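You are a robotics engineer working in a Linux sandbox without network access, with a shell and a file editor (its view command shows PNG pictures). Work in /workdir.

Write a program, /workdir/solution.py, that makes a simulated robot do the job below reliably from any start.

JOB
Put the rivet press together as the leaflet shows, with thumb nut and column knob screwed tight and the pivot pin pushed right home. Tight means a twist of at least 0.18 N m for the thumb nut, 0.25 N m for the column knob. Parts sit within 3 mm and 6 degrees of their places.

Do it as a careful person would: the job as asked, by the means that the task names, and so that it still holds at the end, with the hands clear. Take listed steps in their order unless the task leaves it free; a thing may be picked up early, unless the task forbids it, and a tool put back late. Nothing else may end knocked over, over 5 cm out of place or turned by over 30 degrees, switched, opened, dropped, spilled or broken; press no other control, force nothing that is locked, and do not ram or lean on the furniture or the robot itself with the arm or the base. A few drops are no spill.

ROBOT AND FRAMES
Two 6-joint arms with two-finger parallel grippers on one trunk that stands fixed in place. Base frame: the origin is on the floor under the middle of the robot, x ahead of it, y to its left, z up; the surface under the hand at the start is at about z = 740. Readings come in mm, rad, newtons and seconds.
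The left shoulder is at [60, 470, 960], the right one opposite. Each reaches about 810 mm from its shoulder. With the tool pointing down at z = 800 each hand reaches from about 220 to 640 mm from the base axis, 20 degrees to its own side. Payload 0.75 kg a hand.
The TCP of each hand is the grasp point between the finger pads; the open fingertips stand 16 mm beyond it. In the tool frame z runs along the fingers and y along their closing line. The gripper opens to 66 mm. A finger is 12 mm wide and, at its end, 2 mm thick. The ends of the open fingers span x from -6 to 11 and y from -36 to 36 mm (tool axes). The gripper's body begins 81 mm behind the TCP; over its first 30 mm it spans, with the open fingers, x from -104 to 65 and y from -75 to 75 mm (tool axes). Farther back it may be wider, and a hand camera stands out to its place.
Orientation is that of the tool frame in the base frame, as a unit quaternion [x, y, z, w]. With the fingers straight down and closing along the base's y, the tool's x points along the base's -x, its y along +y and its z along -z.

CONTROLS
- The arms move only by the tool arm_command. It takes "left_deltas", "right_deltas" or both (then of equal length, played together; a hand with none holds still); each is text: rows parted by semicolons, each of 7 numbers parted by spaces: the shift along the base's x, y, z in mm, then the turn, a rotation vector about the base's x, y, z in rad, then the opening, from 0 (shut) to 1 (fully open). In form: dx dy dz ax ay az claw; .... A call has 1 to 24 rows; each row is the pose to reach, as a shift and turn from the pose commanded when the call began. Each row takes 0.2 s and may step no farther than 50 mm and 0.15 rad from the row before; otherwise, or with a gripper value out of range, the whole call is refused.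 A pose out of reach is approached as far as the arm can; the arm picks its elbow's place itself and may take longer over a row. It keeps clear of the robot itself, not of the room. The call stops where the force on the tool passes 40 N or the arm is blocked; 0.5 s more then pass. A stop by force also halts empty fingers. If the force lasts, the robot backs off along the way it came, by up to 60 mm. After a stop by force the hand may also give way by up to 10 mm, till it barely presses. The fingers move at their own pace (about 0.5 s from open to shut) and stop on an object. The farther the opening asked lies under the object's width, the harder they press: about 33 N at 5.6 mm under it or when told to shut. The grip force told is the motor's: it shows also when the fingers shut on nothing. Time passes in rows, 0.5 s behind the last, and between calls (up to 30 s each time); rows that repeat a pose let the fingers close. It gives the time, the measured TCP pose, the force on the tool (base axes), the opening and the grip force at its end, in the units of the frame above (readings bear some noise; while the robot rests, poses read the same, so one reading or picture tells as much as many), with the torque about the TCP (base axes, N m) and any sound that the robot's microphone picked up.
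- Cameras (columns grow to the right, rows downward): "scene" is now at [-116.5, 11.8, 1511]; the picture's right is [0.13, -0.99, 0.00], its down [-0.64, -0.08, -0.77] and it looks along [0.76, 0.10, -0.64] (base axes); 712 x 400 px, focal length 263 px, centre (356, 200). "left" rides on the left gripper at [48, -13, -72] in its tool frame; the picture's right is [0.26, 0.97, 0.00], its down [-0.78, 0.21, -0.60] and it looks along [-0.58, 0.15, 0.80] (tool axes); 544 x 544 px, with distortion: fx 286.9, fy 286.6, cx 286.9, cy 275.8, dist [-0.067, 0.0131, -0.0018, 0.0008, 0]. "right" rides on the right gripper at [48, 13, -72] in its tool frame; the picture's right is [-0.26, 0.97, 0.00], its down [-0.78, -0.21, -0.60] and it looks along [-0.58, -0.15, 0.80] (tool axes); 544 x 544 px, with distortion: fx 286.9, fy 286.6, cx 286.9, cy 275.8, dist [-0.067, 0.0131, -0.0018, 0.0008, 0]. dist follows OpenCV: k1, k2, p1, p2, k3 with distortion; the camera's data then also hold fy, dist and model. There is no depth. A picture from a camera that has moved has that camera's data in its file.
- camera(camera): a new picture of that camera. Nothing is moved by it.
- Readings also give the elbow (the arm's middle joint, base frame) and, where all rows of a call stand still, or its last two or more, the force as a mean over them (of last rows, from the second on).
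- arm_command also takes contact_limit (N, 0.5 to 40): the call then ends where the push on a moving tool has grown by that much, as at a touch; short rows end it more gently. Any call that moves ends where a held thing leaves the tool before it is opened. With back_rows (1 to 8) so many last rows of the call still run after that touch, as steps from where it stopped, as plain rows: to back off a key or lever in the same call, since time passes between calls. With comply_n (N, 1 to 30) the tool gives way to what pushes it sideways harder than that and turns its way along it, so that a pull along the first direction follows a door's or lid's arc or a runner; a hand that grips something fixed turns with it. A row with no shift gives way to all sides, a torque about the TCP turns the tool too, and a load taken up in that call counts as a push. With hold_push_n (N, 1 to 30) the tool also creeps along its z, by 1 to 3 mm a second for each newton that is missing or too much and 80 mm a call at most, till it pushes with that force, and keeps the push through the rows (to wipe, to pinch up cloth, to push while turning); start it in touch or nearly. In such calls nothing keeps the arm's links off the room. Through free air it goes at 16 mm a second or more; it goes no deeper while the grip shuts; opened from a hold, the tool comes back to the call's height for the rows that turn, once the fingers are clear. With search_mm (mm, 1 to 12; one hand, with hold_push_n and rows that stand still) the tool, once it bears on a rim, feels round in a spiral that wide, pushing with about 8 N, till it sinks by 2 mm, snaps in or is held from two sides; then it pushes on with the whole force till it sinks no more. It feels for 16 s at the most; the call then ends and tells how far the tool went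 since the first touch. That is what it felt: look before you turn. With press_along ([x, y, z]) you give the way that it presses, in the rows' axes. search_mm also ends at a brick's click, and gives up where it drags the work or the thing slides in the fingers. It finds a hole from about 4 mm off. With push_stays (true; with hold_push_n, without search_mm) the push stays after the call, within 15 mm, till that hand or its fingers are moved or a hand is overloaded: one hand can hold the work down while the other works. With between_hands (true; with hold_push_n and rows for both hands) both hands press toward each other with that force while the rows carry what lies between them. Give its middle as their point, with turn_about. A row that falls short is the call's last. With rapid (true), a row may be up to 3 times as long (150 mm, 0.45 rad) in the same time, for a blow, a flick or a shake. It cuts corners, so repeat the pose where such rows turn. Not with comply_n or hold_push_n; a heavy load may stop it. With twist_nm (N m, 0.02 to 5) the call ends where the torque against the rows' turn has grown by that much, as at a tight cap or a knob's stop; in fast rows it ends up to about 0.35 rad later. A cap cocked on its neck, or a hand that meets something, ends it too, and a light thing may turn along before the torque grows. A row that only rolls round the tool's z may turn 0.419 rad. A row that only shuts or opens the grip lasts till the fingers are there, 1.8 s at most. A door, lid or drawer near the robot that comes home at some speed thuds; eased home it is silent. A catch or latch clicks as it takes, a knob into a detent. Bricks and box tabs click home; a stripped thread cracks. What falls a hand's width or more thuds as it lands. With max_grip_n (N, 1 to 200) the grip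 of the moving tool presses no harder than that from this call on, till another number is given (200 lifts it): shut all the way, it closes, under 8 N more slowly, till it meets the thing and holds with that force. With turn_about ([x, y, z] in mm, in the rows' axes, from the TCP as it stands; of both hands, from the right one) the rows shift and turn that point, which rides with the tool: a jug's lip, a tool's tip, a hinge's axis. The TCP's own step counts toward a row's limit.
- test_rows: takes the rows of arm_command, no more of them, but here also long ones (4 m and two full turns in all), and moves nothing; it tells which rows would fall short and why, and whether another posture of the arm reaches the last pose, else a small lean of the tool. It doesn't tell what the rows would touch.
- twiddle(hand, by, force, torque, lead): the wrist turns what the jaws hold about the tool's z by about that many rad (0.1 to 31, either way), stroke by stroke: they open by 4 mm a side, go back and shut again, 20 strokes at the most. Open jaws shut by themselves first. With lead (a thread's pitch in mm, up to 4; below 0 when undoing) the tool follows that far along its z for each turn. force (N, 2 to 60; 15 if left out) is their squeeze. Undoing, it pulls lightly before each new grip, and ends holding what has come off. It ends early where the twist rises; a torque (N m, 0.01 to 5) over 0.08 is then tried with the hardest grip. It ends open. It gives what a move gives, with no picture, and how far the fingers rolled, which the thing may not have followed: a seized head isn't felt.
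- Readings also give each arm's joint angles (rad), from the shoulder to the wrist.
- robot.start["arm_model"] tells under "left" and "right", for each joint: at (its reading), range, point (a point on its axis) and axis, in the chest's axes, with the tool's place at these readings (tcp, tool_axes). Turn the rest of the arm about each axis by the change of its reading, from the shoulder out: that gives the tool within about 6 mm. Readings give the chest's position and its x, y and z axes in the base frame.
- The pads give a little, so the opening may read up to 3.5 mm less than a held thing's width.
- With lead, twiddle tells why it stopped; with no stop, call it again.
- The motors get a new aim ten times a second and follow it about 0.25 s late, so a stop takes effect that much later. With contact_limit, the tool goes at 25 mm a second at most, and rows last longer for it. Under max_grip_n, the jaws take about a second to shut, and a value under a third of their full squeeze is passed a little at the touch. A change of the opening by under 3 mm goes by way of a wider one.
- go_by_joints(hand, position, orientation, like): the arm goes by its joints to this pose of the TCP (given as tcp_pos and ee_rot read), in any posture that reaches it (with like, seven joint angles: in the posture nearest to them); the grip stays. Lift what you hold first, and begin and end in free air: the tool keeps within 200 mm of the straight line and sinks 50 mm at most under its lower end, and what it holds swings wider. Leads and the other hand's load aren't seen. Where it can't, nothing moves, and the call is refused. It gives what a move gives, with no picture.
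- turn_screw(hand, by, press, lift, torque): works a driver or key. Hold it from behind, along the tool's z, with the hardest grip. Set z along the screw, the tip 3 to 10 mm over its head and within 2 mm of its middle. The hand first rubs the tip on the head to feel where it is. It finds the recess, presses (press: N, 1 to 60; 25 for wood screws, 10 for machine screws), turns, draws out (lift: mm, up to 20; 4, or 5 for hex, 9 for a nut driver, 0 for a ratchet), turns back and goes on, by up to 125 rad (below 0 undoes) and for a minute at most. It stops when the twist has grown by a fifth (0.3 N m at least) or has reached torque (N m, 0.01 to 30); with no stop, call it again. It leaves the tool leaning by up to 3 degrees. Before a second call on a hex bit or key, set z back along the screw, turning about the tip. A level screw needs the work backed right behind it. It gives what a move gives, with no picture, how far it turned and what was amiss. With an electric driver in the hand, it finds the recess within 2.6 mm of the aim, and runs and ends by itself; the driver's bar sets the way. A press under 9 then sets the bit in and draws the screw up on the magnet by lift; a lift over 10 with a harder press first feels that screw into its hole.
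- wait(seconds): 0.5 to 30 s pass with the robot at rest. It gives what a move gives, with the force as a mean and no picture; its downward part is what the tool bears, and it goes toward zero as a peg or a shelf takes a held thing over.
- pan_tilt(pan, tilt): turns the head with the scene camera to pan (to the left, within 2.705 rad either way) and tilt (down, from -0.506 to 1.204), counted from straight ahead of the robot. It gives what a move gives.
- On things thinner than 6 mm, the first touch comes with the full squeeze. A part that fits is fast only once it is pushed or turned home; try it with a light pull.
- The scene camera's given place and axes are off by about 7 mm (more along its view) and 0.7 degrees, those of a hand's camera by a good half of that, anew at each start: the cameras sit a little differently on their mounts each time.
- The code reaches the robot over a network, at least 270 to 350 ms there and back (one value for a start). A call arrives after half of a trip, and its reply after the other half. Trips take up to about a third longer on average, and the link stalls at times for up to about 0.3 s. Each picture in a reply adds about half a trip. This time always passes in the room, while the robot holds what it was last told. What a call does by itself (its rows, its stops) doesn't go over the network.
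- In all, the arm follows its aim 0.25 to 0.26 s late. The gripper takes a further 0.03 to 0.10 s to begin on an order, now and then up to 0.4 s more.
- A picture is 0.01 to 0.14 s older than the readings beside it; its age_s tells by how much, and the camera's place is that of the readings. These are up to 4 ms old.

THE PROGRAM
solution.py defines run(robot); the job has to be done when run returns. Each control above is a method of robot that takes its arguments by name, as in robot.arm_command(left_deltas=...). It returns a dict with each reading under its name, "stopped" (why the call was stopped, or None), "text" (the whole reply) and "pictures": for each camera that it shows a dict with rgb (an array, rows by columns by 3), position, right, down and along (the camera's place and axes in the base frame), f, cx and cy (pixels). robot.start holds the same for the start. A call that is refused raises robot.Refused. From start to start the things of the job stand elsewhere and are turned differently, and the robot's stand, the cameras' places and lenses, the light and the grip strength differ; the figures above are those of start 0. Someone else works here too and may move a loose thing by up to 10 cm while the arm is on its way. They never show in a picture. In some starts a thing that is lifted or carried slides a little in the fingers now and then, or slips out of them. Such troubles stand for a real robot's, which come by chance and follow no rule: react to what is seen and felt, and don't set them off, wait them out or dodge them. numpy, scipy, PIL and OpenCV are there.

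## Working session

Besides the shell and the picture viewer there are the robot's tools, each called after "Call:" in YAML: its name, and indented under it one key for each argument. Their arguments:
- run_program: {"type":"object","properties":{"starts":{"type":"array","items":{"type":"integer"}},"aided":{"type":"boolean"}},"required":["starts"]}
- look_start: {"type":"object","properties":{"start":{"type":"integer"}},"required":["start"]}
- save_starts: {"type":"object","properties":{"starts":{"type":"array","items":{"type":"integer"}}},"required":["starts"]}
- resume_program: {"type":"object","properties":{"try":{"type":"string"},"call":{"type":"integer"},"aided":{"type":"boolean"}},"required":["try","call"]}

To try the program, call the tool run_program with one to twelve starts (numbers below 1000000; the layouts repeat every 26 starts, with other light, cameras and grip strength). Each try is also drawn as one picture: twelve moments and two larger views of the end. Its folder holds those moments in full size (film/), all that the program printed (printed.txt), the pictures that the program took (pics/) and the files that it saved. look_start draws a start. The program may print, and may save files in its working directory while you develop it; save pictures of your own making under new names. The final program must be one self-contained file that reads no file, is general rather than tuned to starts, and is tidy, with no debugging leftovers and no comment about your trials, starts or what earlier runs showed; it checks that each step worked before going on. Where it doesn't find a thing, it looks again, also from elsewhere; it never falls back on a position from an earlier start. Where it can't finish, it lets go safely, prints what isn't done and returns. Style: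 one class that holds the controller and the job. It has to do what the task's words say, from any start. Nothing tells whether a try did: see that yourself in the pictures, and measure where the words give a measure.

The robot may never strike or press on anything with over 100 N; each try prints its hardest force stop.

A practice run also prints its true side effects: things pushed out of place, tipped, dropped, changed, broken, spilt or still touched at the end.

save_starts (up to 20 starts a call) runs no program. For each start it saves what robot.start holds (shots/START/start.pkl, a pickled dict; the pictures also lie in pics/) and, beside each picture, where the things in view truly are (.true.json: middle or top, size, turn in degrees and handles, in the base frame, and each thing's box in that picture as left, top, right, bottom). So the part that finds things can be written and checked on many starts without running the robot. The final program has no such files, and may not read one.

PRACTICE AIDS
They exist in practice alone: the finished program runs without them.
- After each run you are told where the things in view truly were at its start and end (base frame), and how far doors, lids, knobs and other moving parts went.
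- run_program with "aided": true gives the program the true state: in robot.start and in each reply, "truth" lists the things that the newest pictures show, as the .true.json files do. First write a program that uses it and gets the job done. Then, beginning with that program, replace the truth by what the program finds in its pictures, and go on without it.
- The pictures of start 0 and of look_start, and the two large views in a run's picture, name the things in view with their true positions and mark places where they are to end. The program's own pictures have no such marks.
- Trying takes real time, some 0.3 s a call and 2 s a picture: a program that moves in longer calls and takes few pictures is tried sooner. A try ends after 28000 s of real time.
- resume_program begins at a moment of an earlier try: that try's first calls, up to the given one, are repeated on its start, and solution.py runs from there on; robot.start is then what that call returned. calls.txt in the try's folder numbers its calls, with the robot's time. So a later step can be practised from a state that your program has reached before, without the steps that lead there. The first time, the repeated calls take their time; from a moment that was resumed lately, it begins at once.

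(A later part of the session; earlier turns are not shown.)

```bash
cd /workdir; cat src/j_handle.py src/k_mount.py
```

```text
class RivetPressJob:
    # ------------------------------------------------------------ taking and putting down

    def hoist(self, hand, thing, T, gap, obstacles):
        """Postures that raise a part held at T, and whether they are clear of the obstacles.

        Where the shoulder is too weak for that, the part is first slid nearer as far as there is room. Then the
        elbow raises it, and the wrist swings it in until the shoulder can take over.
        """
        def weak(there):
            return shoulder_reserve(self.posture(hand, there), PARTS[thing.name].mass) < 0.5

        cargo, poses = apply(inverse(T) @ self.place(thing), thing.body.skin), [T]
        step = 6 * unit((hand.shoulder - T[:3, 3]) * (1, 1, 0))
        while weak(poses[-1]) and self.room(hand, shifted(poses[-1], step + 6 * EZ), gap, obstacles, cargo) > 4.5:
            poses.append(shifted(poses[-1], step))
        T = poses[-1]
        if not weak(T):
            return self.posture(hand, np.vstack([poses, between(T, shifted(T, RUN_UP * EZ), 8)])), True
        arm = links(hand.shoulder, self.posture(hand, T))
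        axis, (elbow, wrist) = arm.axes[1], arm.points[2:4]
        swings = apply(pose(elbow) @ spun(axis, np.linspace(0.1, -0.9, 201)) @ pose(-elbow), wrist) - wrist
        clear = True
        for k in range(1, 30):
            pitched = pose(wrist) @ spun(axis, max(k - 7, 0) * 2.5 * DEG) @ pose(-wrist) @ T
            rise = min(k / 7, 1) * RUN_UP + apply(T, cargo)[:, 2].min() - apply(pitched, cargo)[:, 2].min()
            poses.append(shifted(pitched, swings[np.abs(swings[:, 2] - rise).argmin()]))
            if k >= 7:
                clear = clear and self.room(hand, poses[-1], gap, obstacles, cargo) > 6
                if not weak(poses[-1]):
                    break
        path = self.posture(hand, np.array(poses))
        return path, clear and not weak(poses[-1]) and np.isfinite(strain(path)).all()

    def take_hold(self, hand, thing, grip, width):
        """Comes up to a thing, looking at it on the way, and shuts the fingers on it."""
        hand.opening = min(width + SPARE, FULL_GAP)
        self.travel(hand, thing.T @ grip @ pose(-RUN_UP * EZ))
        for back, step in ((12, 6), (0, 3)):
            meant = thing.T @ grip
            self.sighted(hand, thing)
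            off = difference(thing.T @ grip, meant)
            if norm(off[:3]) > 12 or norm(off[3:]) > 15 * DEG:
                raise Setback("the " + thing.name + " has moved")
            self.slide(hand, thing.T @ grip @ pose(-back * EZ), step)
        for _ in range(2):
            if norm(apply(thing.T @ grip, PAD) - apply(self.tool(hand), PAD)) > 2.5:
                self.slide(hand, thing.T @ grip, 3)
        self.set_gap(hand, 0)
        if not width - 4 < hand.gap < width + 3:
            self.unsettle(thing, 3)
            self.distrust(thing, grip, 1.0)
            raise Setback("the fingers missed the " + thing.name)
        self.squeeze = self.readings[hand.name + "_grasp_force"]

    def pick(self, thing, leg):
        """Takes a part up with the planned grip and measures how it sits in the hand."""
        hand = leg.hand
        self.go_home(self.other(hand))
        self.believe(thing, thing.T @ leg.twin, self.cov[np.ix_(thing.slots, thing.slots)])
        self.take_hold(hand, thing, leg.grip, leg.width)
        meant, met = (pose(-PAD) @ inverse(T) for T in (leg.grip, inverse(thing.T) @ self.tool(hand)))
        off = difference(met @ inverse(meant), pose()) * (1, 0, 1, 0, 1, 0)
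        self.believe(thing, self.tool(hand) @ pose(PAD) @ nudged(pose(), off) @ meant, np.zeros((6, 6)), hand)
        hand.load = thing
        if self.engaged(thing):
            self.back_out(hand)
        else:
            path, _ = self.hoist(hand, thing, self.tool(hand), hand.gap, self.obstacles(hand))
            self.expect_free(self.follow(hand, path, free=False))
        self.check_load(hand, 1.0)

    def check_load(self, hand, doubt=0.3):
        """Measures how the held part sits in the hand now."""
        if hand.gap < 2:
            raise Setback("the " + hand.load.name + " has slipped out")
        self.unsettle(hand.load, doubt)
        return self.sighted(hand, hand.load)

    def carrying(self, hand, T):
        """The tool pose that brings the held part to T."""
        return T @ inverse(hand.load.T)

    def let_go(self, hand, T, spare=SPARE):
        """Opens the fingers around the held part, which is expected at T."""
        self.relax(hand)
        self.set_gap(hand, hand.gap + spare)
        self.believe(hand.load, T, np.diag(np.array([1, 1, 1.5, 0.02, 0.02, 0.02]) ** 2))
        hand.load = None

    def draw_back(self, hand):
        self.slide(hand, self.tool(hand) @ pose(-RUN_UP * EZ), 6)

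    def put_down(self, hand, T):
        """Lowers the held part onto the table and lets it go."""
        thing = hand.load
        self.travel(hand, self.carrying(hand, shifted(T, RUN_UP * EZ)))
        for height, step in ((14, 8), (4, 4)):
            with suppress(Setback):
                self.check_load(hand)
            self.slide(hand, self.carrying(hand, shifted(T, height * EZ)), step)
        self.bear(hand, self.carrying(hand, shifted(T, -1.0 * EZ)))
        now = self.place(thing)
        self.let_go(hand, shifted(T, (now - T)[:3, 3] * (1, 1, 0)))
        self.draw_back(hand)
        self.sighted(hand, thing)

    def set_aside(self, thing, reserved):
        """Moves a part clear of the reserved places; tells whether there was a grip for that."""
        leg = self.plan_aside(thing, reserved)
        if leg:
            self.pick(thing, leg)
            self.put_down(leg.hand, leg.stop.T @ leg.turn)
        return bool(leg)
class RivetPressJob:
    # ------------------------------------------------------------ mounting

    def station(self, hand, leg, height):
        """The tool pose that holds the part at a height over its seat."""
        thing = hand.load
        return self.carrying(hand, shifted(self.seat(thing) @ leg.turn, height * self.way_out(thing)))

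    def misfit(self, thing, leg):
        """Height of a part's leading end over its seat, its sideways miss there and its turn from it."""
        seat, T, way = self.seat(thing) @ leg.turn, self.place(thing), self.way_out(thing)
        lead = apply(inverse(leg.turn), PARTS[thing.name].lead)
        off = apply(T, lead) - apply(seat, lead)
        return float(off @ way), off - (off @ way) * way, difference(T, seat)[3:]

    def watch(self, hand, points, poses):
        """Brings the other camera to where it sees the points from the side and leaves this hand its poses."""
        mate, sight = self.other(hand), unit(points.mean(0) - self.camera(hand)[:3, 3])

        def cost(heading, dip, distance):
            ray = np.stack([np.cos(heading) * np.cos(dip), np.sin(heading) * np.cos(dip), -np.sin(dip)], -1)
            return 1.5 * (ray @ sight) ** 2 + 1.5 * (dip - 0.3) ** 2 + distance / 120

        obstacles = self.obstacles(mate)
        obstacles.arms += [self.arm_shape(hand, self.posture(hand, T), hand.gap + SPARE) for T in poses]
        self.go_to_first(mate, self.viewpoints(mate, points, cost, obstacles, self.standing(),
                                               hand_solids(self.tool(hand), hand.gap)))

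    def hover(self, hand, leg):
        """Holds the part a little over where it goes in, with the other camera on it."""
        thing, part = hand.load, PARTS[hand.load.name]
        if part.twist:
            rolls = self.posture(hand, self.carrying(hand, self.seat(thing) @ part.twins))[:, 5]
            leg.turn = part.twins[np.abs(rolls + STROKE - 0.1).argmin()]
        self.travel(hand, self.station(hand, leg, part.depth + 25))
        self.slide(hand, self.station(hand, leg, part.depth + 11), 4)
        seated = self.station(hand, leg, leg.stop.drop)
        poses = [seated, seated @ pose(-RUN_UP * EZ)] + list(seated @ ROUND[::3] if part.twist else ())
        near = thing.body.point[cdist(thing.body.point, [apply(inverse(leg.turn), part.lead)])[:, 0] < 32]
        self.watch(hand, apply(self.place(thing), near[::len(near) // 40 + 1]), poses)

    def unsettle_press(self, times):
        for name in ["foot"] + self.mounted:
            self.unsettle(self.things[name], times)

    def check_press(self, views):
        """Makes sure that no mounted part which the pictures should show plainly is gone from its seat."""
        for thing in (self.things[name] for name in self.mounted if not PARTS[name].slack):
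            fits = [view.fits[thing.name] for view in views if view.fits.get(thing.name)]
            if any(fit.share > 0.5 for fit in fits) and all(fit.match < 0.3 for fit in fits):
                self.unsettle(thing, 1)
                if not (any([self.measure(view, thing) for view in views]) and self.seated(thing)):
                    self.forget(thing)
                    raise Setback("the " + thing.name + " has left its seat")
        if not any(view.seen & {"foot", *self.mounted} for view in views):
            self.sighted(views[-1].hand, self.things["foot"])

    def review(self, hand, leg, doubt=0.7):
        """Looks at the held part with both cameras; returns its height over its seat."""
        self.unsettle_press(0.25 * doubt)
        self.check_press([self.check_load(hand, doubt), self.look(self.other(hand))])
        return self.misfit(hand.load, leg)[0]

    def centred(self, hand, leg, height):
        """A posture close by that has the held part's leading end on its line, at a height over its seat."""
        thing = hand.load
        now, miss, _ = self.misfit(thing, leg)
        lead = apply(self.place(thing) @ inverse(leg.turn), PARTS[thing.name].lead)
        return self.inching(hand, lead, (height - now) * self.way_out(thing) - miss)

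    def line_up(self, hand, leg, rim):
        """Brings the held part to just over a rim."""
        self.review(hand, leg, 0.3)
        height, miss, askew = self.misfit(hand.load, leg)
        if height > rim + 16 or norm(miss) > 2 or norm(askew) > 1.2 * DEG:
            self.slide(hand, self.station(hand, leg, rim + 11), 4)
        for above in (6.5, 3):
            self.expect_free(self.follow(hand, np.linspace(hand.q, self.centred(hand, leg, rim + above), 4)[1:]))
        self.review(hand, leg, 0.2)

    def push(self, thing):
        return -PARTS[thing.name].push * self.way_out(thing)

    def rub(self, hand, leg, reach):
        """Presses the held part on and circles it inward, with the wrist alone."""
        q = self.centred(hand, leg, self.misfit(hand.load, leg)[0] - 1)
        radius = reach / TOOL_LENGTH * np.interp(SCAN, (0, 0.7, 2, 2 * np.pi), (0, 1, 1, 0))
        path = np.tile(q, (len(SCAN), 1))
        path[:, 3] += radius * np.cos(3 * SCAN) / np.sin(q[4])
        path[:, 4] += radius * np.sin(3 * SCAN)
        self.follow(hand, path, self.push(hand.load), free=False)

    def swing(self, hand, leg):
        """Presses the held part on and swings it a little about its leading end."""
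        thing = hand.load
        pivot = pose(apply(self.seat(thing), PARTS[thing.name].lead))
        poses = (pivot @ spun(self.way_out(thing), 2.5 * DEG * np.sin(SCAN)) @ inverse(pivot)
                 @ self.station(hand, leg, self.misfit(thing, leg)[0] - 1))
        self.follow(hand, self.posture(hand, poses), self.push(thing), free=False)

    def enter(self, hand, leg, rim):
        """Works the held part's leading end past a rim; tells whether it went."""
        thing, part = hand.load, PARTS[hand.load.name]
        self.line_up(hand, leg, rim)
        now, under = self.misfit(thing, leg)[0], rim - (1.0 if part.twist else 1.5) + part.slack
        first, last = (self.centred(hand, leg, height) for height in (now - 0.5, min(now, rim) - 1))
        self.follow(hand, [first, *np.linspace(first, last, 4)], self.push(thing) / 2, free=False)
        for reach in (1.3, 2.2):
            if self.misfit(thing, leg)[0] > under:
                self.rub(hand, leg, reach)
            if self.review(hand, leg) < under and norm(self.misfit(thing, leg)[1]) < 4 - part.slack / 2:
                return True
        now, miss, _ = self.misfit(thing, leg)
        return bool(part.twist) and now < rim + 1.5 and norm(miss) < 2.5

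    def feed(self, hand, leg):
        """Moves the entered part on in short steps and works it past snags; tells whether it reached its seat."""
        thing, end, snags = hand.load, leg.stop.drop, 0
        while snags < 4:
            goal = max(self.misfit(thing, leg)[0] - 7, end)
            self.bear(hand, self.station(hand, leg, goal), self.push(thing) * (goal == 0), step=3)
            if self.misfit(thing, leg)[0] < goal + 4 and goal > end:
                continue
            if self.review(hand, leg) < PARTS[thing.name].home:
                return True
            snags += 1
            if thing.name == "guide":
                self.swing(hand, leg)
            else:
                self.rub(hand, leg, 1.8)
        return False

    def back_out(self, hand):
        """Draws the held part off its rim, if it is on or in it."""
        rest = PARTS[hand.load.name].depth + 11 - self.standoff(hand.load, 20)
        if rest > 2:
            self.bear(hand, shifted(self.tool(hand), rest * self.way_out(hand.load)), step=4)

    def insert(self, hand, leg):
        """Works the held part onto its seat or its thread, backing off and lining up anew where it does not go."""
        part = PARTS[hand.load.name]
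        finish = self.catch_thread if part.twist else self.feed
        for _ in range(7):
            if all(self.enter(hand, leg, rim) for rim in part.rims) and finish(hand, leg):
                return
            self.back_out(hand)
            if part.twist:
                self.roll(hand, 0.1 - STROKE)
        raise Setback("it does not go in")

    def mount(self, hand, leg):
        """Sets the held part on its seat, screws it down if it has a thread, and lets it go."""
        thing = hand.load
        self.hover(hand, leg)
        self.insert(hand, leg)
        if PARTS[thing.name].twist:
            self.let_go(hand, shifted(self.seat(thing), self.misfit(thing, leg)[0] * EZ), 10)
            self.screw_down(hand, thing)
        else:
            self.let_go(hand, self.seat(thing) @ leg.turn)

    # ------------------------------------------------------------ screwing

    def centre_on(self, hand, thing):
        """Sets the open hand's roll axis on that of a round part, with the pads at its pinch."""
        axis, grip = -thing.T[:3, 2], np.r_[-hand.error[6:8], PAD[2]]
        pinch = apply(thing.T, PARTS[thing.name].pinches[0][0])
        for _ in range(3):
            tool = self.tool(hand)
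            off = pinch - apply(tool, grip)
            if norm(off[:2]) < 1.3 and abs(off[2]) < 2.2:
                return
            T = pose(pinch, aligning(tool[:3, 2], axis) @ tool[:3, :3]) @ pose(-grip)
            if norm(off) > 8:
                for place in (tool, T):
                    self.slide(hand, shifted(place, -25 * axis), 6)
            if norm(off) > 8 or angle_between(tool[:3, 2], axis) > 3 * DEG:
                self.slide(hand, T, 3)
            else:
                self.follow(hand, [self.inching(hand, pinch, off * (1, 1, abs(off[2]) > 1.5))] * 2)
            self.relax(hand)

    def catch_thread(self, hand, leg):
        """Gives the held part its first turn; tells whether it then holds against a light pull."""
        thing, way = hand.load, self.way_out(hand.load)
        before = self.misfit(thing, leg)[0]
        self.relax(hand)
        self.roll(hand, STROKE)
        self.bear(hand, shifted(self.tool(hand), 2 * way), 4 * way)
        return self.review(hand, leg) < before + 1

    def stroke(self, hand, thing, start, end, step, twist):
        """Grips a part on its thread, rolls the wrist and lets go; tells whether the twist grew by that much."""
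        width = PARTS[thing.name].pinches[0][2]
        self.expect_free(self.roll(hand, start))
        self.centre_on(hand, thing)
        self.set_gap(hand, 0)
        stopped = self.roll(hand, end, step, twist_nm=twist) if abs(hand.gap - width) < 3.5 else None
        held = abs(hand.gap - width) < 3.5
        self.set_gap(hand, width + 10)
        if held:
            thing.T = shifted(thing.T, -EZ * (hand.q[5] - start) / (2 * np.pi) * PARTS[thing.name].pitch)
        else:
            self.look(hand)
        return held and "torque" in (stopped or "")

    def screw_down(self, hand, thing):
        """Runs a part down its thread, stroke by stroke, and then tightens it slowly, well over what is asked.

        Where the fingers slip before that, less of a margin has to do.
        """
        part, margins = PARTS[thing.name], [1.5, 1.5, 1.3, 1.15, 1.15]
        for _ in range(24):
            if self.stroke(hand, thing, -STROKE, STROKE, 0.4, 0.1) and self.standoff(thing, 20) < part.home and margins:
                if self.stroke(hand, thing, 0, 1.2, 0.06, margins.pop(0) * part.twist):
                    return
        raise Setback("the " + thing.name + " does not come tight")

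    def screw_on(self, hand, thing):
        """Comes back to a part that is on its thread and screws it down."""
        width, grips = PARTS[thing.name].pinches[0][2], self.grips[thing.name]
        poses = thing.T @ ROUND @ grips.T[grips.axial][0]
        grip = inverse(thing.T) @ poses[np.abs(self.posture(hand, poses)[:, 5]).argmin()]
        self.go_home(self.other(hand))
        self.take_hold(hand, thing, grip, width)
        self.set_gap(hand, width + 10)
        self.screw_down(hand, thing)

    # ------------------------------------------------------------ setting the head straight

    def swivel(self):
        """How far the ram's bore stands to the side of the die."""
        head = self.things["head"]
        return apply(inverse(self.seat(head)) @ head.T, PARTS["ram"].seat[:3, 3])[0]

    def poking(self, hand, side):
        """Tool poses, the easiest first, that have the shut fingertips just off one side of the head's nose."""
        heading, dip, roll = np.mgrid[-30:31:30, 25:66:10, 0:360:30].reshape(3, -1) * DEG
        poses = (self.things["head"].T @ pose((side * 28, -55, 19)) @ spun(EZ, heading)
                 @ spun(EY, -side * (np.pi / 2 + dip)) @ spun(EZ, roll) @ pose(-FINGERTIP))
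        costs = strain(self.posture(hand, poses)) + heading ** 2 + (dip - 0.7) ** 2
        obstacles = self.obstacles(hand)
        for i in np.argsort(costs)[:np.isfinite(costs).sum()]:
            ahead = shifted(poses[i], -10 * side * self.things["head"].T[:3, 0])
            if (self.room(hand, poses[i], 0, obstacles) > 5
                    and self.room(hand, ahead, 0, self.obstacles(hand, self.things["head"])) > 8):
                yield poses[i]

    def straighten(self):
        """Nudges the head, which the push on the pin swivels within its play, back over the die."""
        head, side = self.things["head"], np.sign(self.swivel())
        hand, inward = self.hands[int(side > 0)], -side * head.T[:3, 0]
        self.clear_hands()
        hand.opening = 0
        self.go_to_first(hand, (shifted(T, -25 * inward) for T in self.poking(hand, side)))
        away = self.tool(hand)
        poised = shifted(away, 25 * inward)
        self.watch(hand, apply(head.T, np.mgrid[-19:20:38, -74:-20:13, -40:41:20].reshape(3, -1).T), [poised])
        self.sighted(hand, head)
        self.slide(hand, poised, 5)
        for push in range(9):
            self.unsettle_press(0.2)
            self.check_press([self.look(self.other(hand)), self.look(hand)])
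            if side * self.swivel() < STRAIGHT / 2:
                break
            air = body_distance(head.body, head.T, apply(self.tool(hand), hand_skin(0)[0]), 20).min()
            way = air - 1 if air > 3 else max(air, 0) + min(side * self.swivel(), 1.5)
            q = self.inching(hand, apply(self.tool(hand), FINGERTIP), way * inward)
            self.follow(hand, np.linspace(hand.q, q, 4)[1:], 0.7 * max(push - 2, 0) * inward, free=False)
        self.slide(hand, away, 5)
        self.unsettle_press(0.2)
        self.check_press([self.look(self.other(hand)), self.look(hand)])
```

```bash
cd /workdir; cat src/l_drag.py src/m_job.py; cat tools/dev.py
```

```text
class RivetPressJob:
    # ------------------------------------------------------------ bringing the foot within reach

    def drag_forces(self, along):
        """The lift (N) that the grip can bear, and the pull that then moves the foot at this cosine to its axis."""
        lift = 0.36 * self.squeeze
        return lift, (FOOT_DRAG - lift) * (0.7 + 0.3 * np.abs(along))

    def drag_toil(self, bosses, aheads):
        """What each leg of each way costs either hand, for its length, the load on the waist and the reach."""
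        way = bosses[:, -1:] - bosses[:, :1] + 1e-6
        along = np.cos(np.angle(aheads / way))
        toil = []
        for hand in self.hands:
            arm = bosses - complex(*hand.shoulder[:2])
            waist = self.drag_forces(along)[1] * np.abs((arm / way * np.abs(way)).imag) / 1000
            stretch = (np.abs(arm) - 580).clip(0) / 60
            rate = 1 + (waist - 8.5).clip(0) ** 2 / 2 + stretch ** 2 + stretch ** 4 + along.clip(max=0) ** 2
            toil.append((rate * np.abs(way) / 100 + np.minimum(np.abs(way) / 50, 0.3)).mean(1))
        return np.array(toil)

    def drag_way(self, hint):
        """Legs (hand, poses) that bring the foot to a workplace, and the parts that are in their way.

        The stops of the boss are bred from straight ways and from `hint`, the legs that were planned before.
        """
        foot, random = self.things["foot"], np.random.default_rng(0)
        start, goal = on_plan(foot.T), on_plan(WORKPLACE)[0]
        corners = np.array([40 + 60j, 40 - 60j, -140 - 60j, -140 + 60j, 40 + 60j])
        rim = np.interp(np.arange(24) / 6, range(5), corners)
        plans = {t.name: floor_plan(t.body, t.T) for t in self.things.values() if t.T is not None and t is not foot}
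        plans["platform"] = floor_plan(PLATFORM, pose())
        first = {name: plan(start[0] + start[1] * rim).min() for name, plan in plans.items()}
        stops = [np.linspace(a, b, 5)[1:] for b in (goal, goal.conjugate()) for a in (start[0], b)]
        stops = np.array(stops + [[on_plan(leg[-1])[0] for _, leg in hint]] * bool(hint)).T
        for spread in 130 * 0.68 ** np.arange(11):
            noise = random.normal(size=(4, 2500, 2)) @ (1, 1j) * np.minimum([[200], [200], [200], [20]], spread)
            stops = np.hstack([stops, stops[:, random.integers(stops.shape[1], size=2500)] + noise])
            bosses, aheads = trailing(*start, stops)
            toil = self.drag_toil(bosses, aheads)
            cost = toil.min(0).sum(0) + 7 * misplacement(bosses[-1, -1], aheads[-1, -1]) ** 1.5
            cost += LEFT_TOLL * (bosses[-1, -1].imag > 0)
            outline = (bosses[:, 1:, :, None] + aheads[:, 1:, :, None] * rim).astype(np.complex64)
            blocked = {}
            for name in (name for name in plans if first[name] < 330):
                lack = (min(16, first[name] - 2) - plans[name](outline).min(3)).clip(0)
                if name in PARTS:
                    blocked[name] = (lack.max((0, 1)) > 4) | (first[name] < 1)
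                    cost += (3 + 5 * PARTS[name].mass) * (lack.max((0, 1)) / 4).clip(max=1)
                else:
                    cost += lack.max((0, 1)) / 2 + lack.sum((0, 1)) / 10
            order = np.argsort(cost)[:int(spread) // 2 + 5]
            stops, best = stops[:, order], order[0]
        legs = [(self.hands[k], off_plan(boss, ahead))
                for k, boss, ahead in zip(toil[..., best].argmin(0), bosses[..., best], aheads[..., best])]
        self.debug = cost[best], toil[..., best].min(0)
        return legs, [self.things[name] for name in blocked if blocked[name][best]]

    def next_pull(self, legs):
        """The hand, its grip on the boss and the foot's poses for as much of the way as one grip is good for.

        The jaws close along the pull, since the round boss would slip out of them sideways.
        """
        grips, foot = self.grips["foot"], self.things["foot"]
        boss, ahead = on_plan(foot.T)
        hand, leg = next((leg for leg in legs if abs(on_plan(leg[1][-1])[0] - boss) > 18), legs[-1])
        way = on_plan(leg[-1])[0] - boss
        way /= np.ceil(abs(way) * (1 + 0.5 * abs(np.sin(np.angle(way / ahead)))) / LONGEST_PULL)
        poses = off_plan(*(steps[0, :, 0] for steps in trailing(boss, ahead, np.array([[boss + way]]))))
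        tools = poses @ grips.T[:, None]
        tools = np.concatenate([tools[:, :1] @ pose(-RUN_UP * EZ), tools], 1)
        across = np.abs(tools[:, 1:, :2, 1] @ (way.imag, -way.real)).max(1) / abs(way)
        obstacles = Record(bodies=self.standing(foot) + [(PLATFORM, pose())], arms=[])
        costs = np.array([strain(self.posture(option, tools)).max(1) + 3 * (option is not hand)
                          for option in self.hands]) + 8 * across ** 2 + tools[:, 1, 2, 2] + grips.cost
        for k, i in zip(*np.unravel_index(np.argsort(costs, axis=None), costs.shape)):
            if np.isfinite(costs[k, i]) and all(self.room(self.hands[k], T, 32 + SPARE, obstacles, enough=6) > 4
                                                for T in tools[i, [0, 1, 6, -1]]):
                return self.hands[k], grips.T[i], poses
        raise Setback("the foot cannot be gripped")

    def drag(self, hand, grip, poses):
        """Takes some of the foot's weight off its front and slides it through the poses."""
        foot, way = self.things["foot"], apply(poses[-1], BOSS) - apply(poses[0], BOSS)
        self.go_home(self.other(hand))
        self.take_hold(hand, foot, grip, 32)
        poses = foot.T @ inverse(poses[0]) @ poses
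        path = self.posture(hand, poses @ inverse(foot.T) @ self.tool(hand))
        lift, pull = self.drag_forces(poses[5, :3, 1] @ unit(way))
        self.follow(hand, [*path, path[-1]], lift * EZ + pull * unit(way), free=False)
        self.relax(hand)
        reached = apply(self.tool(hand), PAD) - (hand.gap < 28) * pull * unit(way)
        self.set_gap(hand, 32 + SPARE)
        self.believe(foot, poses[cdist(apply(poses, BOSS), [reached]).argmin()], np.diag(DRAGGED_DOUBT ** 2))
        self.slide(hand, shifted(self.tool(hand) @ pose(-RUN_UP * EZ), 10 * EZ), 8)
        self.sighted(hand, foot)

    def bring_foot(self):
        """Drags the foot to a workplace, after putting aside the parts that are in its way."""
        legs = []
        for _ in range(24):
            if misplacement(*on_plan(self.things["foot"].T)) < 1:
                return
            legs, crowd = self.drag_way(legs)
            swept = [(BODIES["foot"], T) for _, leg in legs for T in leg[::2]]
            leaning_on_it = [thing for thing in crowd if not self.set_aside(thing, swept)]
            self.drag(*self.next_pull(legs))
            if leaning_on_it or misplacement(*on_plan(self.things["foot"].T)) < 1:
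                self.survey()
        raise Setback("the foot does not come to a workplace")
class RivetPressJob:
    # ------------------------------------------------------------ the assembly

    def seated(self, thing):
        """Whether a part sits where it belongs, in any of its like turns."""
        part = PARTS[thing.name]
        places = self.seat(thing) @ part.twins
        offs = [(norm(apply(thing.T, thing.body.middle) - apply(T, thing.body.middle)),
                 norm(difference(thing.T, T)[3:]) if len(places) < 20 else angle_between(thing.T[:3, 2], T[:3, 2]))
                for T in places]
        return (any(shift < 3 + part.slack / 2 and tilt < 6 * DEG for shift, tilt in offs)
                and self.standoff(thing, 20) < part.home + 0.4)

    def install(self, thing):
        """Takes a part one carry nearer its seat; if that brings it there, checks how it sits."""
        part, hand = PARTS[thing.name], self.nearer_hand(thing)
        if part.twist and self.engaged(thing):
            self.screw_on(hand, thing)
        elif self.seated(thing):
            return self.mounted.append(thing.name)
        else:
            leg = self.plan(thing)[0]
            hand = leg.hand
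            self.distrust(thing, leg.grip, 0.3)
            self.pick(thing, leg)
            if leg.stop.reserved is not None:
                return self.put_down(hand, leg.stop.T @ leg.turn)
            if part.twist and angle_between(thing.T[:3, 2], -EZ) > 5 * DEG:
                return self.unload(hand)
            self.begun.append(thing.name)
            self.mount(hand, leg)
        self.draw_back(hand)
        self.unsettle_press(0.7)
        self.check_press([self.look(self.other(hand)), self.sighted(hand, thing)])
        if not self.seated(thing):
            raise Setback("the " + thing.name + " does not sit right")
        self.mounted.append(thing.name)

    def unload(self, hand):
        """Puts the held part down wherever the present grip allows; a part on its thread is left there."""
        thing, part = hand.load, PARTS[hand.load.name]
        if part.twist and self.engaged(thing):
            return self.let_go(hand, self.place(thing))
        self.back_out(hand)
        obstacles = self.obstacles(hand)
        for rests in (part.rests, [-thing.T[2, :3]]):
            stages = self.stages(thing, rests, count=12)
            places = np.array([stage.T for stage in stages]).reshape(-1, 1, 4, 4) @ part.twins
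            tools = self.carrying(hand, places)
            costs = strain(self.posture(hand, np.stack([tools, shifted(tools, RUN_UP * EZ)]))).max(0)
            costs += np.array([stage.cost for stage in stages])[:, None]
            for i in zip(*np.unravel_index(np.argsort(costs, axis=None)[:np.isfinite(costs).sum()], costs.shape)):
                if self.room(hand, tools[i], hand.gap + SPARE, obstacles, enough=3) > 1:
                    return self.put_down(hand, places[i])
        raise Setback("there is no place to put the " + thing.name + " down")

    def clear_hand(self, hand):
        if hand.load and hand.gap < 2:
            self.forget(hand.load)
            hand.load = None
        if hand.load:
            self.unload(hand)
        elif hand.opening == 0:
            self.set_gap(hand, hand.gap + SPARE)
        if self.room(hand, self.tool(hand), hand.gap, self.obstacles(hand)) < 12:
            with suppress(Setback):
                self.draw_back(hand)
        self.go_home(hand)

    def clear_hands(self):
        """Frees both hands, whatever they were doing, and takes them home."""
        first, second = sorted(self.hands, key=lambda hand: hand.load is not None)
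        with suppress(Setback):
            self.clear_hand(first)
        self.clear_hand(second)
        self.clear_hand(first)

    def undone(self):
        return [name for name in PARTS if name not in self.mounted]

    def advance(self):
        """Does the next thing that the job needs; a ram that has sunk too deep shows that its spring is gone."""
        self.seek_at_seat(0.6)
        if self.missing():
            return self.survey()
        if not self.undone():
            return self.straighten()
        first, *later = (self.things[name] for name in self.undone())
        early = [thing for thing in later if thing.name in self.begun and self.engaged(thing)]
        if not self.begun and misplacement(*on_plan(self.things["foot"].T)) > 1.5:
            self.bring_foot()
        elif PARTS[first.name].drop and self.engaged(first) and self.standoff(first, 12) < -10:
            self.forget(self.things[self.mounted[-1]])
        elif not (early and self.set_aside(early[-1], [])):
            self.install(first)

    def report(self, setback):
        print("Setback:", setback)

    def assemble(self):
        """Works until all is mounted; after a setback it clears the hands and goes on from how things are."""
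        for hand in self.hands:
            self.take_over(hand)
        upset, best, effort = False, 0, 0
        while effort < (PATIENCE if self.undone() else 4 if self.missing() or abs(self.swivel()) > STRAIGHT else 0):
            try:
                if upset:
                    self.clear_hands()
                self.advance()
                upset = False
            except Setback as setback:
                self.report(setback)
                upset = True
            effort = 0 if len(self.mounted) > best else effort + 1
            best = max(best, len(self.mounted))
        with suppress(Setback):
            self.clear_hands()
        print("Not mounted: " + ", ".join(self.undone()) if self.undone() else "The press is assembled.")


def run(robot):
    RivetPressJob(robot).assemble()
import sys,os,time,pickle,traceback,re,json,glob
os.environ.setdefault('OMP_NUM_THREADS','1')
sys.path[:0]=['/workdir/build','/workdir/tools']
from job import *
import job
from sheet import sheet
cv2.setNumThreads(1)
np.set_printoptions(precision=1,suppress=True,linewidth=200)
NAMES={'press foot':'foot','brass die':'die','edge guide':'guide','column spacer':'spacer','press head':'head','return spring':'spring','press ram':'ram','press lever':'lever','pivot pin':'pin','thumb nut':'thumb nut','column knob':'knob','ram board':'ram board','die board':'die board'}
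def alltruth(s):
    T={}
    for f in glob.glob(f'/workdir/shots/{s%26}/pics/*.true.json'):
        for t in json.load(open(f))['things']:
            if t['name'] in NAMES: T[NAMES[t['name']]]=t
    return T
def truepose(n,T):
    t=T[n];b=BODIES[n]
    if n=='pin': return pose(t['centre'],turn(EZ*T.get('ram board',T['lever'])['yaw']*DEG)@turn(EY*np.pi/2))@pose((0,0,-27))
    if t['tilt']: return None
    return pose((*t['centre'][:2],749 if n=='lever' else t['foot_top_z'][0]),turn(EZ*t['yaw']*DEG))
def d6(d): return '[%.1f %.1f %.1f | %.1f %.1f %.1f]'%tuple(np.r_[d[:3],d[3:]/DEG])
def overlay(v,things,scale=2,centre=None,half=None,col=(0,255,0)):
    im=cv2.resize(v.rgb[:,:,::-1],None,fx=scale,fy=scale,interpolation=cv2.INTER_CUBIC);things=list(things)
    for k,(body,T) in enumerate(things):
        e=visible_edges(v,body,T,things[:k]+things[k+1:]);uv,z=project(v,apply(T,e.points))
        for u in ((uv+.5)*scale-.5).round().astype(int): im[u[1]:u[1]+1+(scale>2.9),u[0]:u[0]+1+(scale>2.9)]=col
    if centre is not None:
        u=np.clip(project(v,np.array(centre,float))[0],half,544-half);im=im[int((u[1]-half)*scale):int((u[1]+half)*scale),int((u[0]-half)*scale):int((u[0]+half)*scale)]
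    return im[::-1,::-1].copy() if v.rgb.shape[0]==544 else im
class Rec:
    def __init__(s,robot):
        s.robot=robot;s.start=robot.start;s.Refused=robot.Refused;s.f=open('log.pkl','wb');s.n=0;s.truth={};s.last=robot.start;s.put('start',{},robot.start)
    def put(s,n,k,r):
        pickle.dump((n,k,{a:b for a,b in r.items() if a!='pictures'}),s.f);s.f.flush()
        if 'sound' in r.get('text','').lower() or 'click' in r.get('text',''): print(s.n,head(r),file=open('sounds.txt','a'))
        for t in r.get('truth',[]):
            if t['name'] in NAMES: s.truth[NAMES[t['name']]]=t
        if 'time' in r: s.last=r
    def __getattr__(s,n):
        def f(**k):
            r=getattr(s.robot,n)(**k);s.n+=1;s.put(n,k,r);return r
        return f
def load(d):
    out=[];f=open(d+'/log.pkl','rb')
    while True:
        try: out.append(pickle.load(f))
        except EOFError: return out
def startno(): return int(re.search(r'start(\d+)',os.getcwd()).group(1))
def loadview(path):
    d=pickle.load(open(path,'rb'))
    if d['pic']['rgb'].ndim<3: d['pic']['rgb']=cv2.imdecode(d['pic']['rgb'],1)
    v=develop(d['pic']);v.T=d['T'];v.screens=d['screens'];v.d=d
    if d['tool'] is not None: mask_fingers(v,d['tool'],d['gap'])
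    return v
class Dev(RivetPressJob):
    def __init__(s,robot):
        s.out=open('out.txt','w');s.t0=time.time();os.makedirs('views',exist_ok=True)
        super().__init__(Rec(robot))
    def log(s,*a): print('%4d %5.0f'%(s.robot.n,s.robot.last['time']),*a,file=s.out,flush=True)
    def snap(s,hand):
        cam=s.robot.camera
        def spy(**k):
            r=cam(**k);s.pic=r['pictures'][k['camera']];return r
        s.robot.camera=spy
        try: v=super().snap(hand)
        finally: del s.robot.camera
        v.n=s.robot.n;v.pic=dict(s.pic,rgb=cv2.imencode('.jpg',s.pic['rgb'],[1,95,cv2.IMWRITE_JPEG_SAMPLING_FACTOR,cv2.IMWRITE_JPEG_SAMPLING_FACTOR_444])[1]);v.before=s.tool(hand);s.keep(v);return v
    def keep(s,v,late=False):
        h=v.hand
        if late:
            d=pickle.load(open('views/%04d.pkl'%v.n,'rb'));d['tool']=v.T@inverse(d['T'])@d['tool'];d['T']=v.T;d['things']={n:t.T for n,t in s.things.items() if t.T is not None};return pickle.dump(d,open('views/%04d.pkl'%v.n,'wb'))
        pickle.dump(dict(pic=v.pic,T=v.T,screens=v.screens,tool=v.T@inverse(nudged(h.mount,h.error[18:])),gap=h.gap,hand=h.name,q=h.q,things={n:s.place(t) for n,t in s.things.items() if t.T is not None},fits=v.fits),open('views/%04d.pkl'%v.n,'wb'))
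    def look(s,hand,*a,**k):
        v=super().look(hand,*a,**k);s.keep(v)
        s.log('look',hand.name[0],d6(difference(s.tool(hand),v.before)),' '.join('%s%s:%.2f/%.1f'%('' if n in v.seen else '!',n.replace(' ','')[:6],f.match,f.surprise) for n,f in v.fits.items() if f))
        return v
    def command(s,hand,aims,**k):
        r=super().command(hand,aims,**k)
        if r: s.log('STOP',r)
        return r
    def take_over(s,h): s.log('take over',h.name);super().take_over(h)
    def seed(s,noise=0):
        T=alltruth(startno());r=np.random.default_rng(0)
        for n in T:
            P=truepose(n,T)
            if P is not None:
                sig=np.array([1+noise,1+noise,.3,.003,.003,.02])
                if n in('pin','lever'): sig=np.array([1+noise,1+noise,1,.02,.02,.02])
                s.believe(s.things[n],P,np.diag(sig**2))
    def checkpoint(s,tag):
        pickle.dump({k:v for k,v in s.__dict__.items() if k not in('robot','out','pic','grips','debug','readings','sweeps')},open('cp_%s.pkl'%tag,'wb'));s.log('CHECKPOINT',tag,'call',s.robot.n+getattr(s,'base',0))
    @classmethod
    def restore(cls,robot,path,base):
        s=cls.__new__(cls);s.__dict__.update(pickle.load(open(path,'rb')));s.out=open('out.txt','w');os.makedirs('views',exist_ok=True);s.robot=Rec(robot);s.base=base;s.sweeps=cycle(SWEEPS);s.begun=getattr(s,'begun',list(s.mounted));s.squeeze=getattr(s,'squeeze',25.);s.t0=time.time();s.sb=0
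        for n,t in s.things.items(): t.body=BODIES[n]
        for h in s.hands: h.give=getattr(h,'give',np.zeros(6))
        s.grips={name: grips_of(BODIES[name], part.pinches, part.twist) for name, part in PARTS.items()};s.grips['foot']=grips_of(BODIES['foot'],BOSS_PINCHES)
        was=[h.read for h in s.hands]
        if 'left_tcp_pos' in robot.start:
            s.note(robot.start)
            for h,T in zip(s.hands,was):
                d=difference(h.read,T)
                if norm(d[:3])>5 or norm(d[3:])>.03: s.log('REPLAY DIFFERS',h.name,d6(d));s.take_over(h)
        return s
def oddpose(n,T):
    """rough pose of a tilted thing from its truth (offline planning tests only)"""
    t=T[n];b=BODIES[n]
    if t['tilt']<30: return pose((*t['centre'][:2],t['foot_top_z'][0]+4),turn(EZ*t['yaw']*DEG))
    up={'guide':EY,'head':EX,'spacer':EX}.get(n,leaning(t['tilt'])[0])
    if n=='head' and t['tilt']<70: return pose((*t['centre'][:2],740),turn(EZ*t['yaw']*DEG))
    return shifted(resting(b,up,t['yaw']*DEG),(*t['centre'][:2],max(t['foot_top_z'][0],740)))
class Fake:
    def __init__(s,n): s.start=pickle.load(open(f'/workdir/shots/{n%26}/start.pkl','rb'))
def offline(n,cls=RivetPressJob):
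    j=cls(Fake(n));T=alltruth(n)
    for k in T:
        P=truepose(k,T);j.believe(j.things[k],oddpose(k,T) if P is None else P,np.eye(6)*1e-4)
    return j
def legtext(l):
    T=l.stop.T@l.turn@l.grip
    return '%s w%.0f ->(%.0f,%.0f) up%.0f tilt%.0f'%(l.hand.name[0],l.width,*l.stop.T[:2,3],angle_between(l.stop.T[:3,2],EZ)/DEG,angle_between(T[:3,2],-EZ)/DEG)
def fit(j,th,leg,tag):
    h,m,r=j.misfit(th,leg);j.log('   ',tag,'h %.1f'%h,'miss',m,'turn',r/DEG,'F',th.holder.force if th.holder else '','gap',th.holder.gap if th.holder else '')
def head(r): return ' | '.join(l for l in r['text'].split('\n') if not re.match(r'(left_|right_|chest|head pan|time)',l))
class Lock:
    def __enter__(s):
        import fcntl
        while True:
            for k in range(2):
                s.f=open('/tmp/lock%d'%k,'w')
                try: fcntl.flock(s.f,fcntl.LOCK_EX|fcntl.LOCK_NB);return
                except OSError: s.f.close()
            s.f=open('/tmp/lock%d'%(os.getpid()%2),'w');fcntl.flock(s.f,fcntl.LOCK_EX);return
    def __exit__(s,*a): s.f.close()
def trim():
    import ctypes,gc;gc.collect();ctypes.CDLL('libc.so.6').malloc_trim(0)
class Loud(Dev):
    stop_after=None
    def tr(s,n):
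        t=s.robot.truth.get(n);return t and '%s z%s y%s t%s'%(t['centre'][:2],t['foot_top_z'],t['yaw'],t['tilt'])
    def timed(s,tag,f,*a):
        t=time.process_time()
        try: return f(*a)
        finally:
            if time.process_time()-t>3: s.log('cpu',tag,'%.0fs'%(time.process_time()-t))
    def report(s,e): s.log('SETBACK',e,'@',[f.name for f in traceback.extract_tb(e.__traceback__) if 'job.py' in f.filename][1:]);s.checkpoint('sb%d'%s.robot.n);s.sb+=1
    sb=0;max_sb=4;limit=4500
    def note(s,r):
        if hasattr(s,'t0') and (time.time()-s.t0>s.limit or s.sb>=s.max_sb or os.path.exists('/tmp/STOP')): s.log('LIMIT');s.sb=0;s.limit=1e9;raise SystemExit
        if 'Stopped' in r.get('text','') or r.get('stopped') or not getattr(s,'skip',0): s.tw=min((-float(Rotation.from_quat(r[h+'_ee_rot']).as_matrix()[:,2]@r[h+'_torque']) for h in('left','right')),key=lambda v:-abs(v))
        s.skip=bool(r.get('stopped'))
        return super().note(r)
    def identify(s,views,names,rounds):
        with Lock():
            was=s.missing();s.timed('identify',super().identify,views,names,rounds)
            if names is PARTS or len(names)==1:
                for v in views: v.maps={}
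                trim()
            if names is PARTS:
                s.log('FOUND',' '.join('%s:%s'%(k[:5],'NONE' if s.things[k].T is None else '%.0f'%norm(apply(s.things[k].T,BODIES[k].middle)-s.robot.truth[k]['centre']) if k in s.robot.truth else '?') for k in was));s.debug=None
                for v in views: s.keep(v,True)
            for v in views: v.maps={}
            trim()
    def survey(s):
        s.log('SURVEY',s.missing());super().survey();trim();s.checkpoint('survey%d'%s.robot.n)
    def drag_way(s,hint):
        legs,crowd=s.timed('way',super().drag_way,hint);s.log('WAY from',np.round(on_plan(s.things['foot'].T)[0]),'cost %.1f'%s.debug[0],[h.name[0]+'(%.0f,%.0f,%.0f)'%(*apply(l[-1],BOSS)[:2],np.arctan2(l[-1][1,0],l[-1][0,0])/DEG) for h,l in legs],[t.name for t in crowd]);return legs,crowd
    def drag(s,h,grip,poses):
        s.log('DRAG',h.name,apply(poses[0],BOSS)[:2],apply(poses[-1],BOSS)[:2],'tilt %.0f'%(angle_between(grip[:3,2],-EZ)/DEG));super().drag(h,grip,poses)
        T=s.things['foot'].T;s.log('DRAGGED off',d6(difference(T,poses[-1])),'squeeze',s.squeeze,'mis %.2f'%misplacement(*on_plan(T)),s.tr('foot'))
    def follow(s,h,path,push=np.zeros(3),**k):
        r=super().follow(h,path,push,**k)
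        if norm(push)>14: s.log('  pulled',push,'F',h.force,'lag',d6(difference(s.tool(h),s.tool(h,path[-1]))),'gap',h.gap)
        return r
    def plan(s,th):
        legs=s.timed('plan',super().plan,th);s.log('PLAN',th.name,'%.1f'%legs[0].cost,[legtext(l) for l in legs]);return legs
    def plan_aside(s,th,res): l=s.timed('aside',super().plan_aside,th,res);s.log('ASIDE',th.name,l and '%.1f'%l.cost,l and legtext(l));return l
    def route(s,*a): return s.timed('route',super().route,*a)
    def review(s,h,leg,*a):
        b=s.misfit(h.load,leg);r=super().review(h,leg,*a);t=s.robot.truth.get(h.load.name);fit(s,h.load,leg,'(%.1f %s) true %s'%(b[0],b[1],t and (t['foot_top_z'][0],t['tilt'])));return r
    def insert(s,h,leg): s.leg=leg;s.checkpoint(h.load.name.replace(' ',''));s.log('q',h.q);super().insert(h,leg)
    def catch_thread(s,h,leg): r=super().catch_thread(h,leg);s.log('thread',r);return r
    def seated(s,th):
        r=super().seated(th)
        if s.standoff(th,25)<120: s.log('SEATED' if r else 'NOT SEATED',th.name,d6(difference(th.T,s.seat(th))),s.tr(th.name))
        return r
    def install(s,th):
        super().install(th)
        if th.name in s.mounted:
            s.checkpoint(th.name.replace(' ','')+'_done')
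            if th.name==s.stop_after: raise SystemExit
    def unload(s,h): s.log('UNLOAD',h.load.name,'%.1f'%(angle_between(h.load.T[:3,2],-EZ)/DEG));super().unload(h)
    def seek_at_seat(s,least):
        if not set(s.missing()[:1])&set(s.begun): return
        th=s.things[s.missing()[0]];super().seek_at_seat(least);s.log('SEEK',th.name,th.T is not None and '%.1f'%s.standoff(th,20),s.tr(th.name))
    def roll(s,h,*a,**k):
        r=super().roll(h,*a,**k)
        if k: s.log('  roll',k,'twist %.2f gap %.1f q6 %.2f'%(s.tw,h.gap,h.q[5]))
        return r
    def enter(s,h,leg,rim): r=super().enter(h,leg,rim);s.log('enter',rim,r);return r
    def feed(s,h,leg):
        r=super().feed(h,leg);s.log('feed',r);th=h.load
        if r and th.name=='pin' and s.pin_test:
            w=s.way_out(th);s.checkpoint('pin_in')
            for tag,d,f in(('pull',3,3),('back',-4,-7),('push',-1,-10),('push',-1,-13),('pull',3,3),('back',-4,-7)):
                s.bear(h,shifted(s.tool(h),d*w) if d>0 else s.station(h,leg,0),f*w);s.log('PINTEST',tag,f,head(s.readings),s.tr('pin'),s.tr('head'));s.review(h,leg)
        return r
    pin_test=False
    def true_swivel(s):
        tr=s.robot.truth
        if not tr: return ''
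        f=tr['foot'];R=turn(EZ*f['yaw']*DEG)
        return ' '.join('%s %s'%(k[:5],(R.T@(np.array(tr[k]['centre'])-f['centre']))[:2]) for k in('head','ram','lever','pin'))+' knob y%s'%tr['knob']['yaw'] if tr else ''
    def swivel(s):
        r=super().swivel()
        if r!=getattr(s,'sw',None): s.log('swivel %.1f'%r,s.true_swivel(),'F',s.hands[0].force);s.sw=r
        return r
    def swing(s,h,leg): super().swing(h,leg);fit(s,h.load,leg,'swung')
    def rub(s,h,leg,*a): fit(s,h.load,leg,'pre-rub');super().rub(h,leg,*a);fit(s,h.load,leg,'rubbed')
    def stroke(s,h,th,*a):
        r=super().stroke(h,th,*a);s.log('stroke',a[:2],r,'q6 %.1f h %.1f'%(h.q[5],th.T[2,3]-s.seat(th)[2,3]),'off',s.offs,'true',s.robot.truth[th.name]['foot_top_z'][0] if th.name in s.robot.truth else '');return r
    def centre_on(s,h,th):
        f=lambda:apply(s.tool(h),np.r_[-h.error[6:8],PAD[2]])-apply(th.T,PARTS[th.name].pinches[0][0])
        a=f();n=s.robot.n;super().centre_on(h,th);s.offs='%s %d %s'%(a,s.robot.n-n,f())
    def watch(s,h,*a): s.timed('watch',super().watch,h,*a);m=s.other(h);s.log('watch from',s.camera(m)[:3,3]-a[0].mean(0))
    def pick(s,th,leg):
        s.leg=leg;s.log('PICK',th.name,legtext(leg),s.tr(th.name));super().pick(th,leg);s.log('gap',leg.hand.gap,'inhand',d6(difference(leg.grip@th.T,pose())),'F',leg.hand.force)
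    def put_down(s,h,T):
        th=h.load;super().put_down(h,T);s.log('PUT',th.name,d6(difference(th.T,T)),s.tr(th.name))
    def go(s):
        try: s.assemble()
        except SystemExit: pass
        except Exception: s.log(traceback.format_exc())
        s.log('END',s.mounted,'cpu %.0f real %.0f'%(time.process_time(),time.time()-s.t0))
def cold(path,cls=RivetPressJob):
    s=cls.__new__(cls);s.__dict__.update(pickle.load(open(glob.glob('/workdir/runs/'+path)[0],'rb')))
    for n,t in s.things.items(): t.body=BODIES[n]
    s.grips={name: grips_of(BODIES[name], part.pinches, part.twist) for name, part in PARTS.items()};s.grips['foot']=grips_of(BODIES['foot'],BOSS_PINCHES);s.sweeps=cycle(SWEEPS);s.begun=getattr(s,'begun',list(s.mounted));s.squeeze=getattr(s,'squeeze',25.)
    return s
```

```bash
cd /workdir; cat /tmp/w1.py; cat /tmp/q11.py; cat /tmp/p2.py; ls runs | tail -14; df -h . | tail -1
```

```text
import sys;sys.path[:0]=['/workdir/tools']
from dev import *
out=[]
for run in sys.argv[2:]:
    d='runs/'+run;held=None
    for l in open(d+'/out.txt'):
        w=l.split()
        if w[2:3]==['PICK']: held='thumb nut' if w[3]=='thumb' else w[3]
        if ' true ' in l and ' miss ' in l:
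            n=int(w[0])
            try: V=[loadview(d+'/views/%04d.pkl'%k) for k in(n-1,n)]
            except FileNotFoundError: continue
            th=V[1].d['things'];T=th[held];others=[(BODIES[k],P) for k,P in th.items() if k!=held]
            tool=V[0].d['tool'];fix=T@inverse(V[0].d['things'][held]);
            R=np.kron(np.eye(2),tool[:3,:3]);sp=lever_arm(T[:3,3]-apply(tool,PAD))@R*GRIP_DOUBT;C=sp@sp.T
            t=time.process_time()
            a,b=(fit_pose(V,BODIES[held],T,k*k*C,others) for k in(.3,4));t=time.process_time()-t
            if a and b:
                lead=PARTS[held].lead;mv=apply(b.T,lead)-apply(a.T,lead)
                own=[V[k].d['fits'].get(held) for k in(0,1)]
                out.append((run,n,held,a.match,b.match,mv,angle_between(a.T[:3,2],b.T[:3,2])/DEG,[f and round(f.match,2) for f in own],t))
pickle.dump(out,open(sys.argv[1],'wb'))
import sys;sys.path[:0]=["/workdir/tools"]
from dev import *
for s in (52,53,54,56,58,59,60,61):
    L=load('runs/045_start%d'%s);tr={};hist=[]
    marks={}
    for l in open('runs/045_start%d/out.txt'%s):
        w=l.split()
        if w[2:3]==['SEATED']: marks[int(w[0])]=w[3]
    for i,(n,k,r) in enumerate(L):
        for t in r.get('truth',[]):
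            if t['name'] in NAMES: tr[NAMES[t['name']]]=t
        if marks.get(i) in('head','knob','ram','lever','pin'): hist.append('%s %d'%(marks[i],tr['head']['yaw']-tr['foot']['yaw']))
    f=tr['foot'];R=turn(EZ*f['yaw']*DEG)
    print(s,hist,' '.join('%s %s'%(k[:5],(R.T@(np.array(tr[k]['centre'])-f['centre']))[:2]) for k in('head','ram','lever','pin','spring','guide')))
print(L[-1][2]['truth'][:2])
import sys;sys.path[:0]=['/workdir/tools','/tmp']
from d1 import *
def sim(n,W):
    j=detected(n);job.WORKPLACE=W
    legs,crowd=j.drag_way([]);swept=[(BODIES["foot"], T) for _, leg in legs for T in leg[::2]];o=[]
    for th in crowd:
        l=j.plan_aside(th,swept)
        if l: th.T=l.stop.T@l.turn
    j.things['foot'].T=legs[-1][1][-1];o=['drag %.0f/%d y%.0f'%(j.debug[0],len(crowd),j.things['foot'].T[1,3])];tot=0
    for k in PARTS:
        th=j.things[k];t0=time.time()
        try: L=j.plan(th);l=L[-1];T=l.stop.T@l.turn@l.grip;o.append('%s %s%.0f/%.0f'%(k[:3],''.join(l.hand.name[0] for l in L),L[0].cost,angle_between(T[:3,2],-l.stop.way)/DEG));tot+=L[0].cost
        except Setback as e: o.append(k+' FAIL')
        th.T=j.seat(th)
    print('%2d'%(n-26),'%.0f'%tot,' '.join(o),flush=True)
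W=pose((320,105,740),turn(EZ*-110*DEG)) if sys.argv[1]=='L' else pose((320,-115,740),turn(EZ*-70*DEG))
for n in sys.argv[2:]: sim(int(n)+26,W)
045_start62
045_start63
046_start64
046_start65
046_start66
046_start67
046_start68
046_start69
046_start70
046_start71
046_start72
046_start74
046_start76
046_start77
/dev/vda        252G  8.3G   73G  11% /
```

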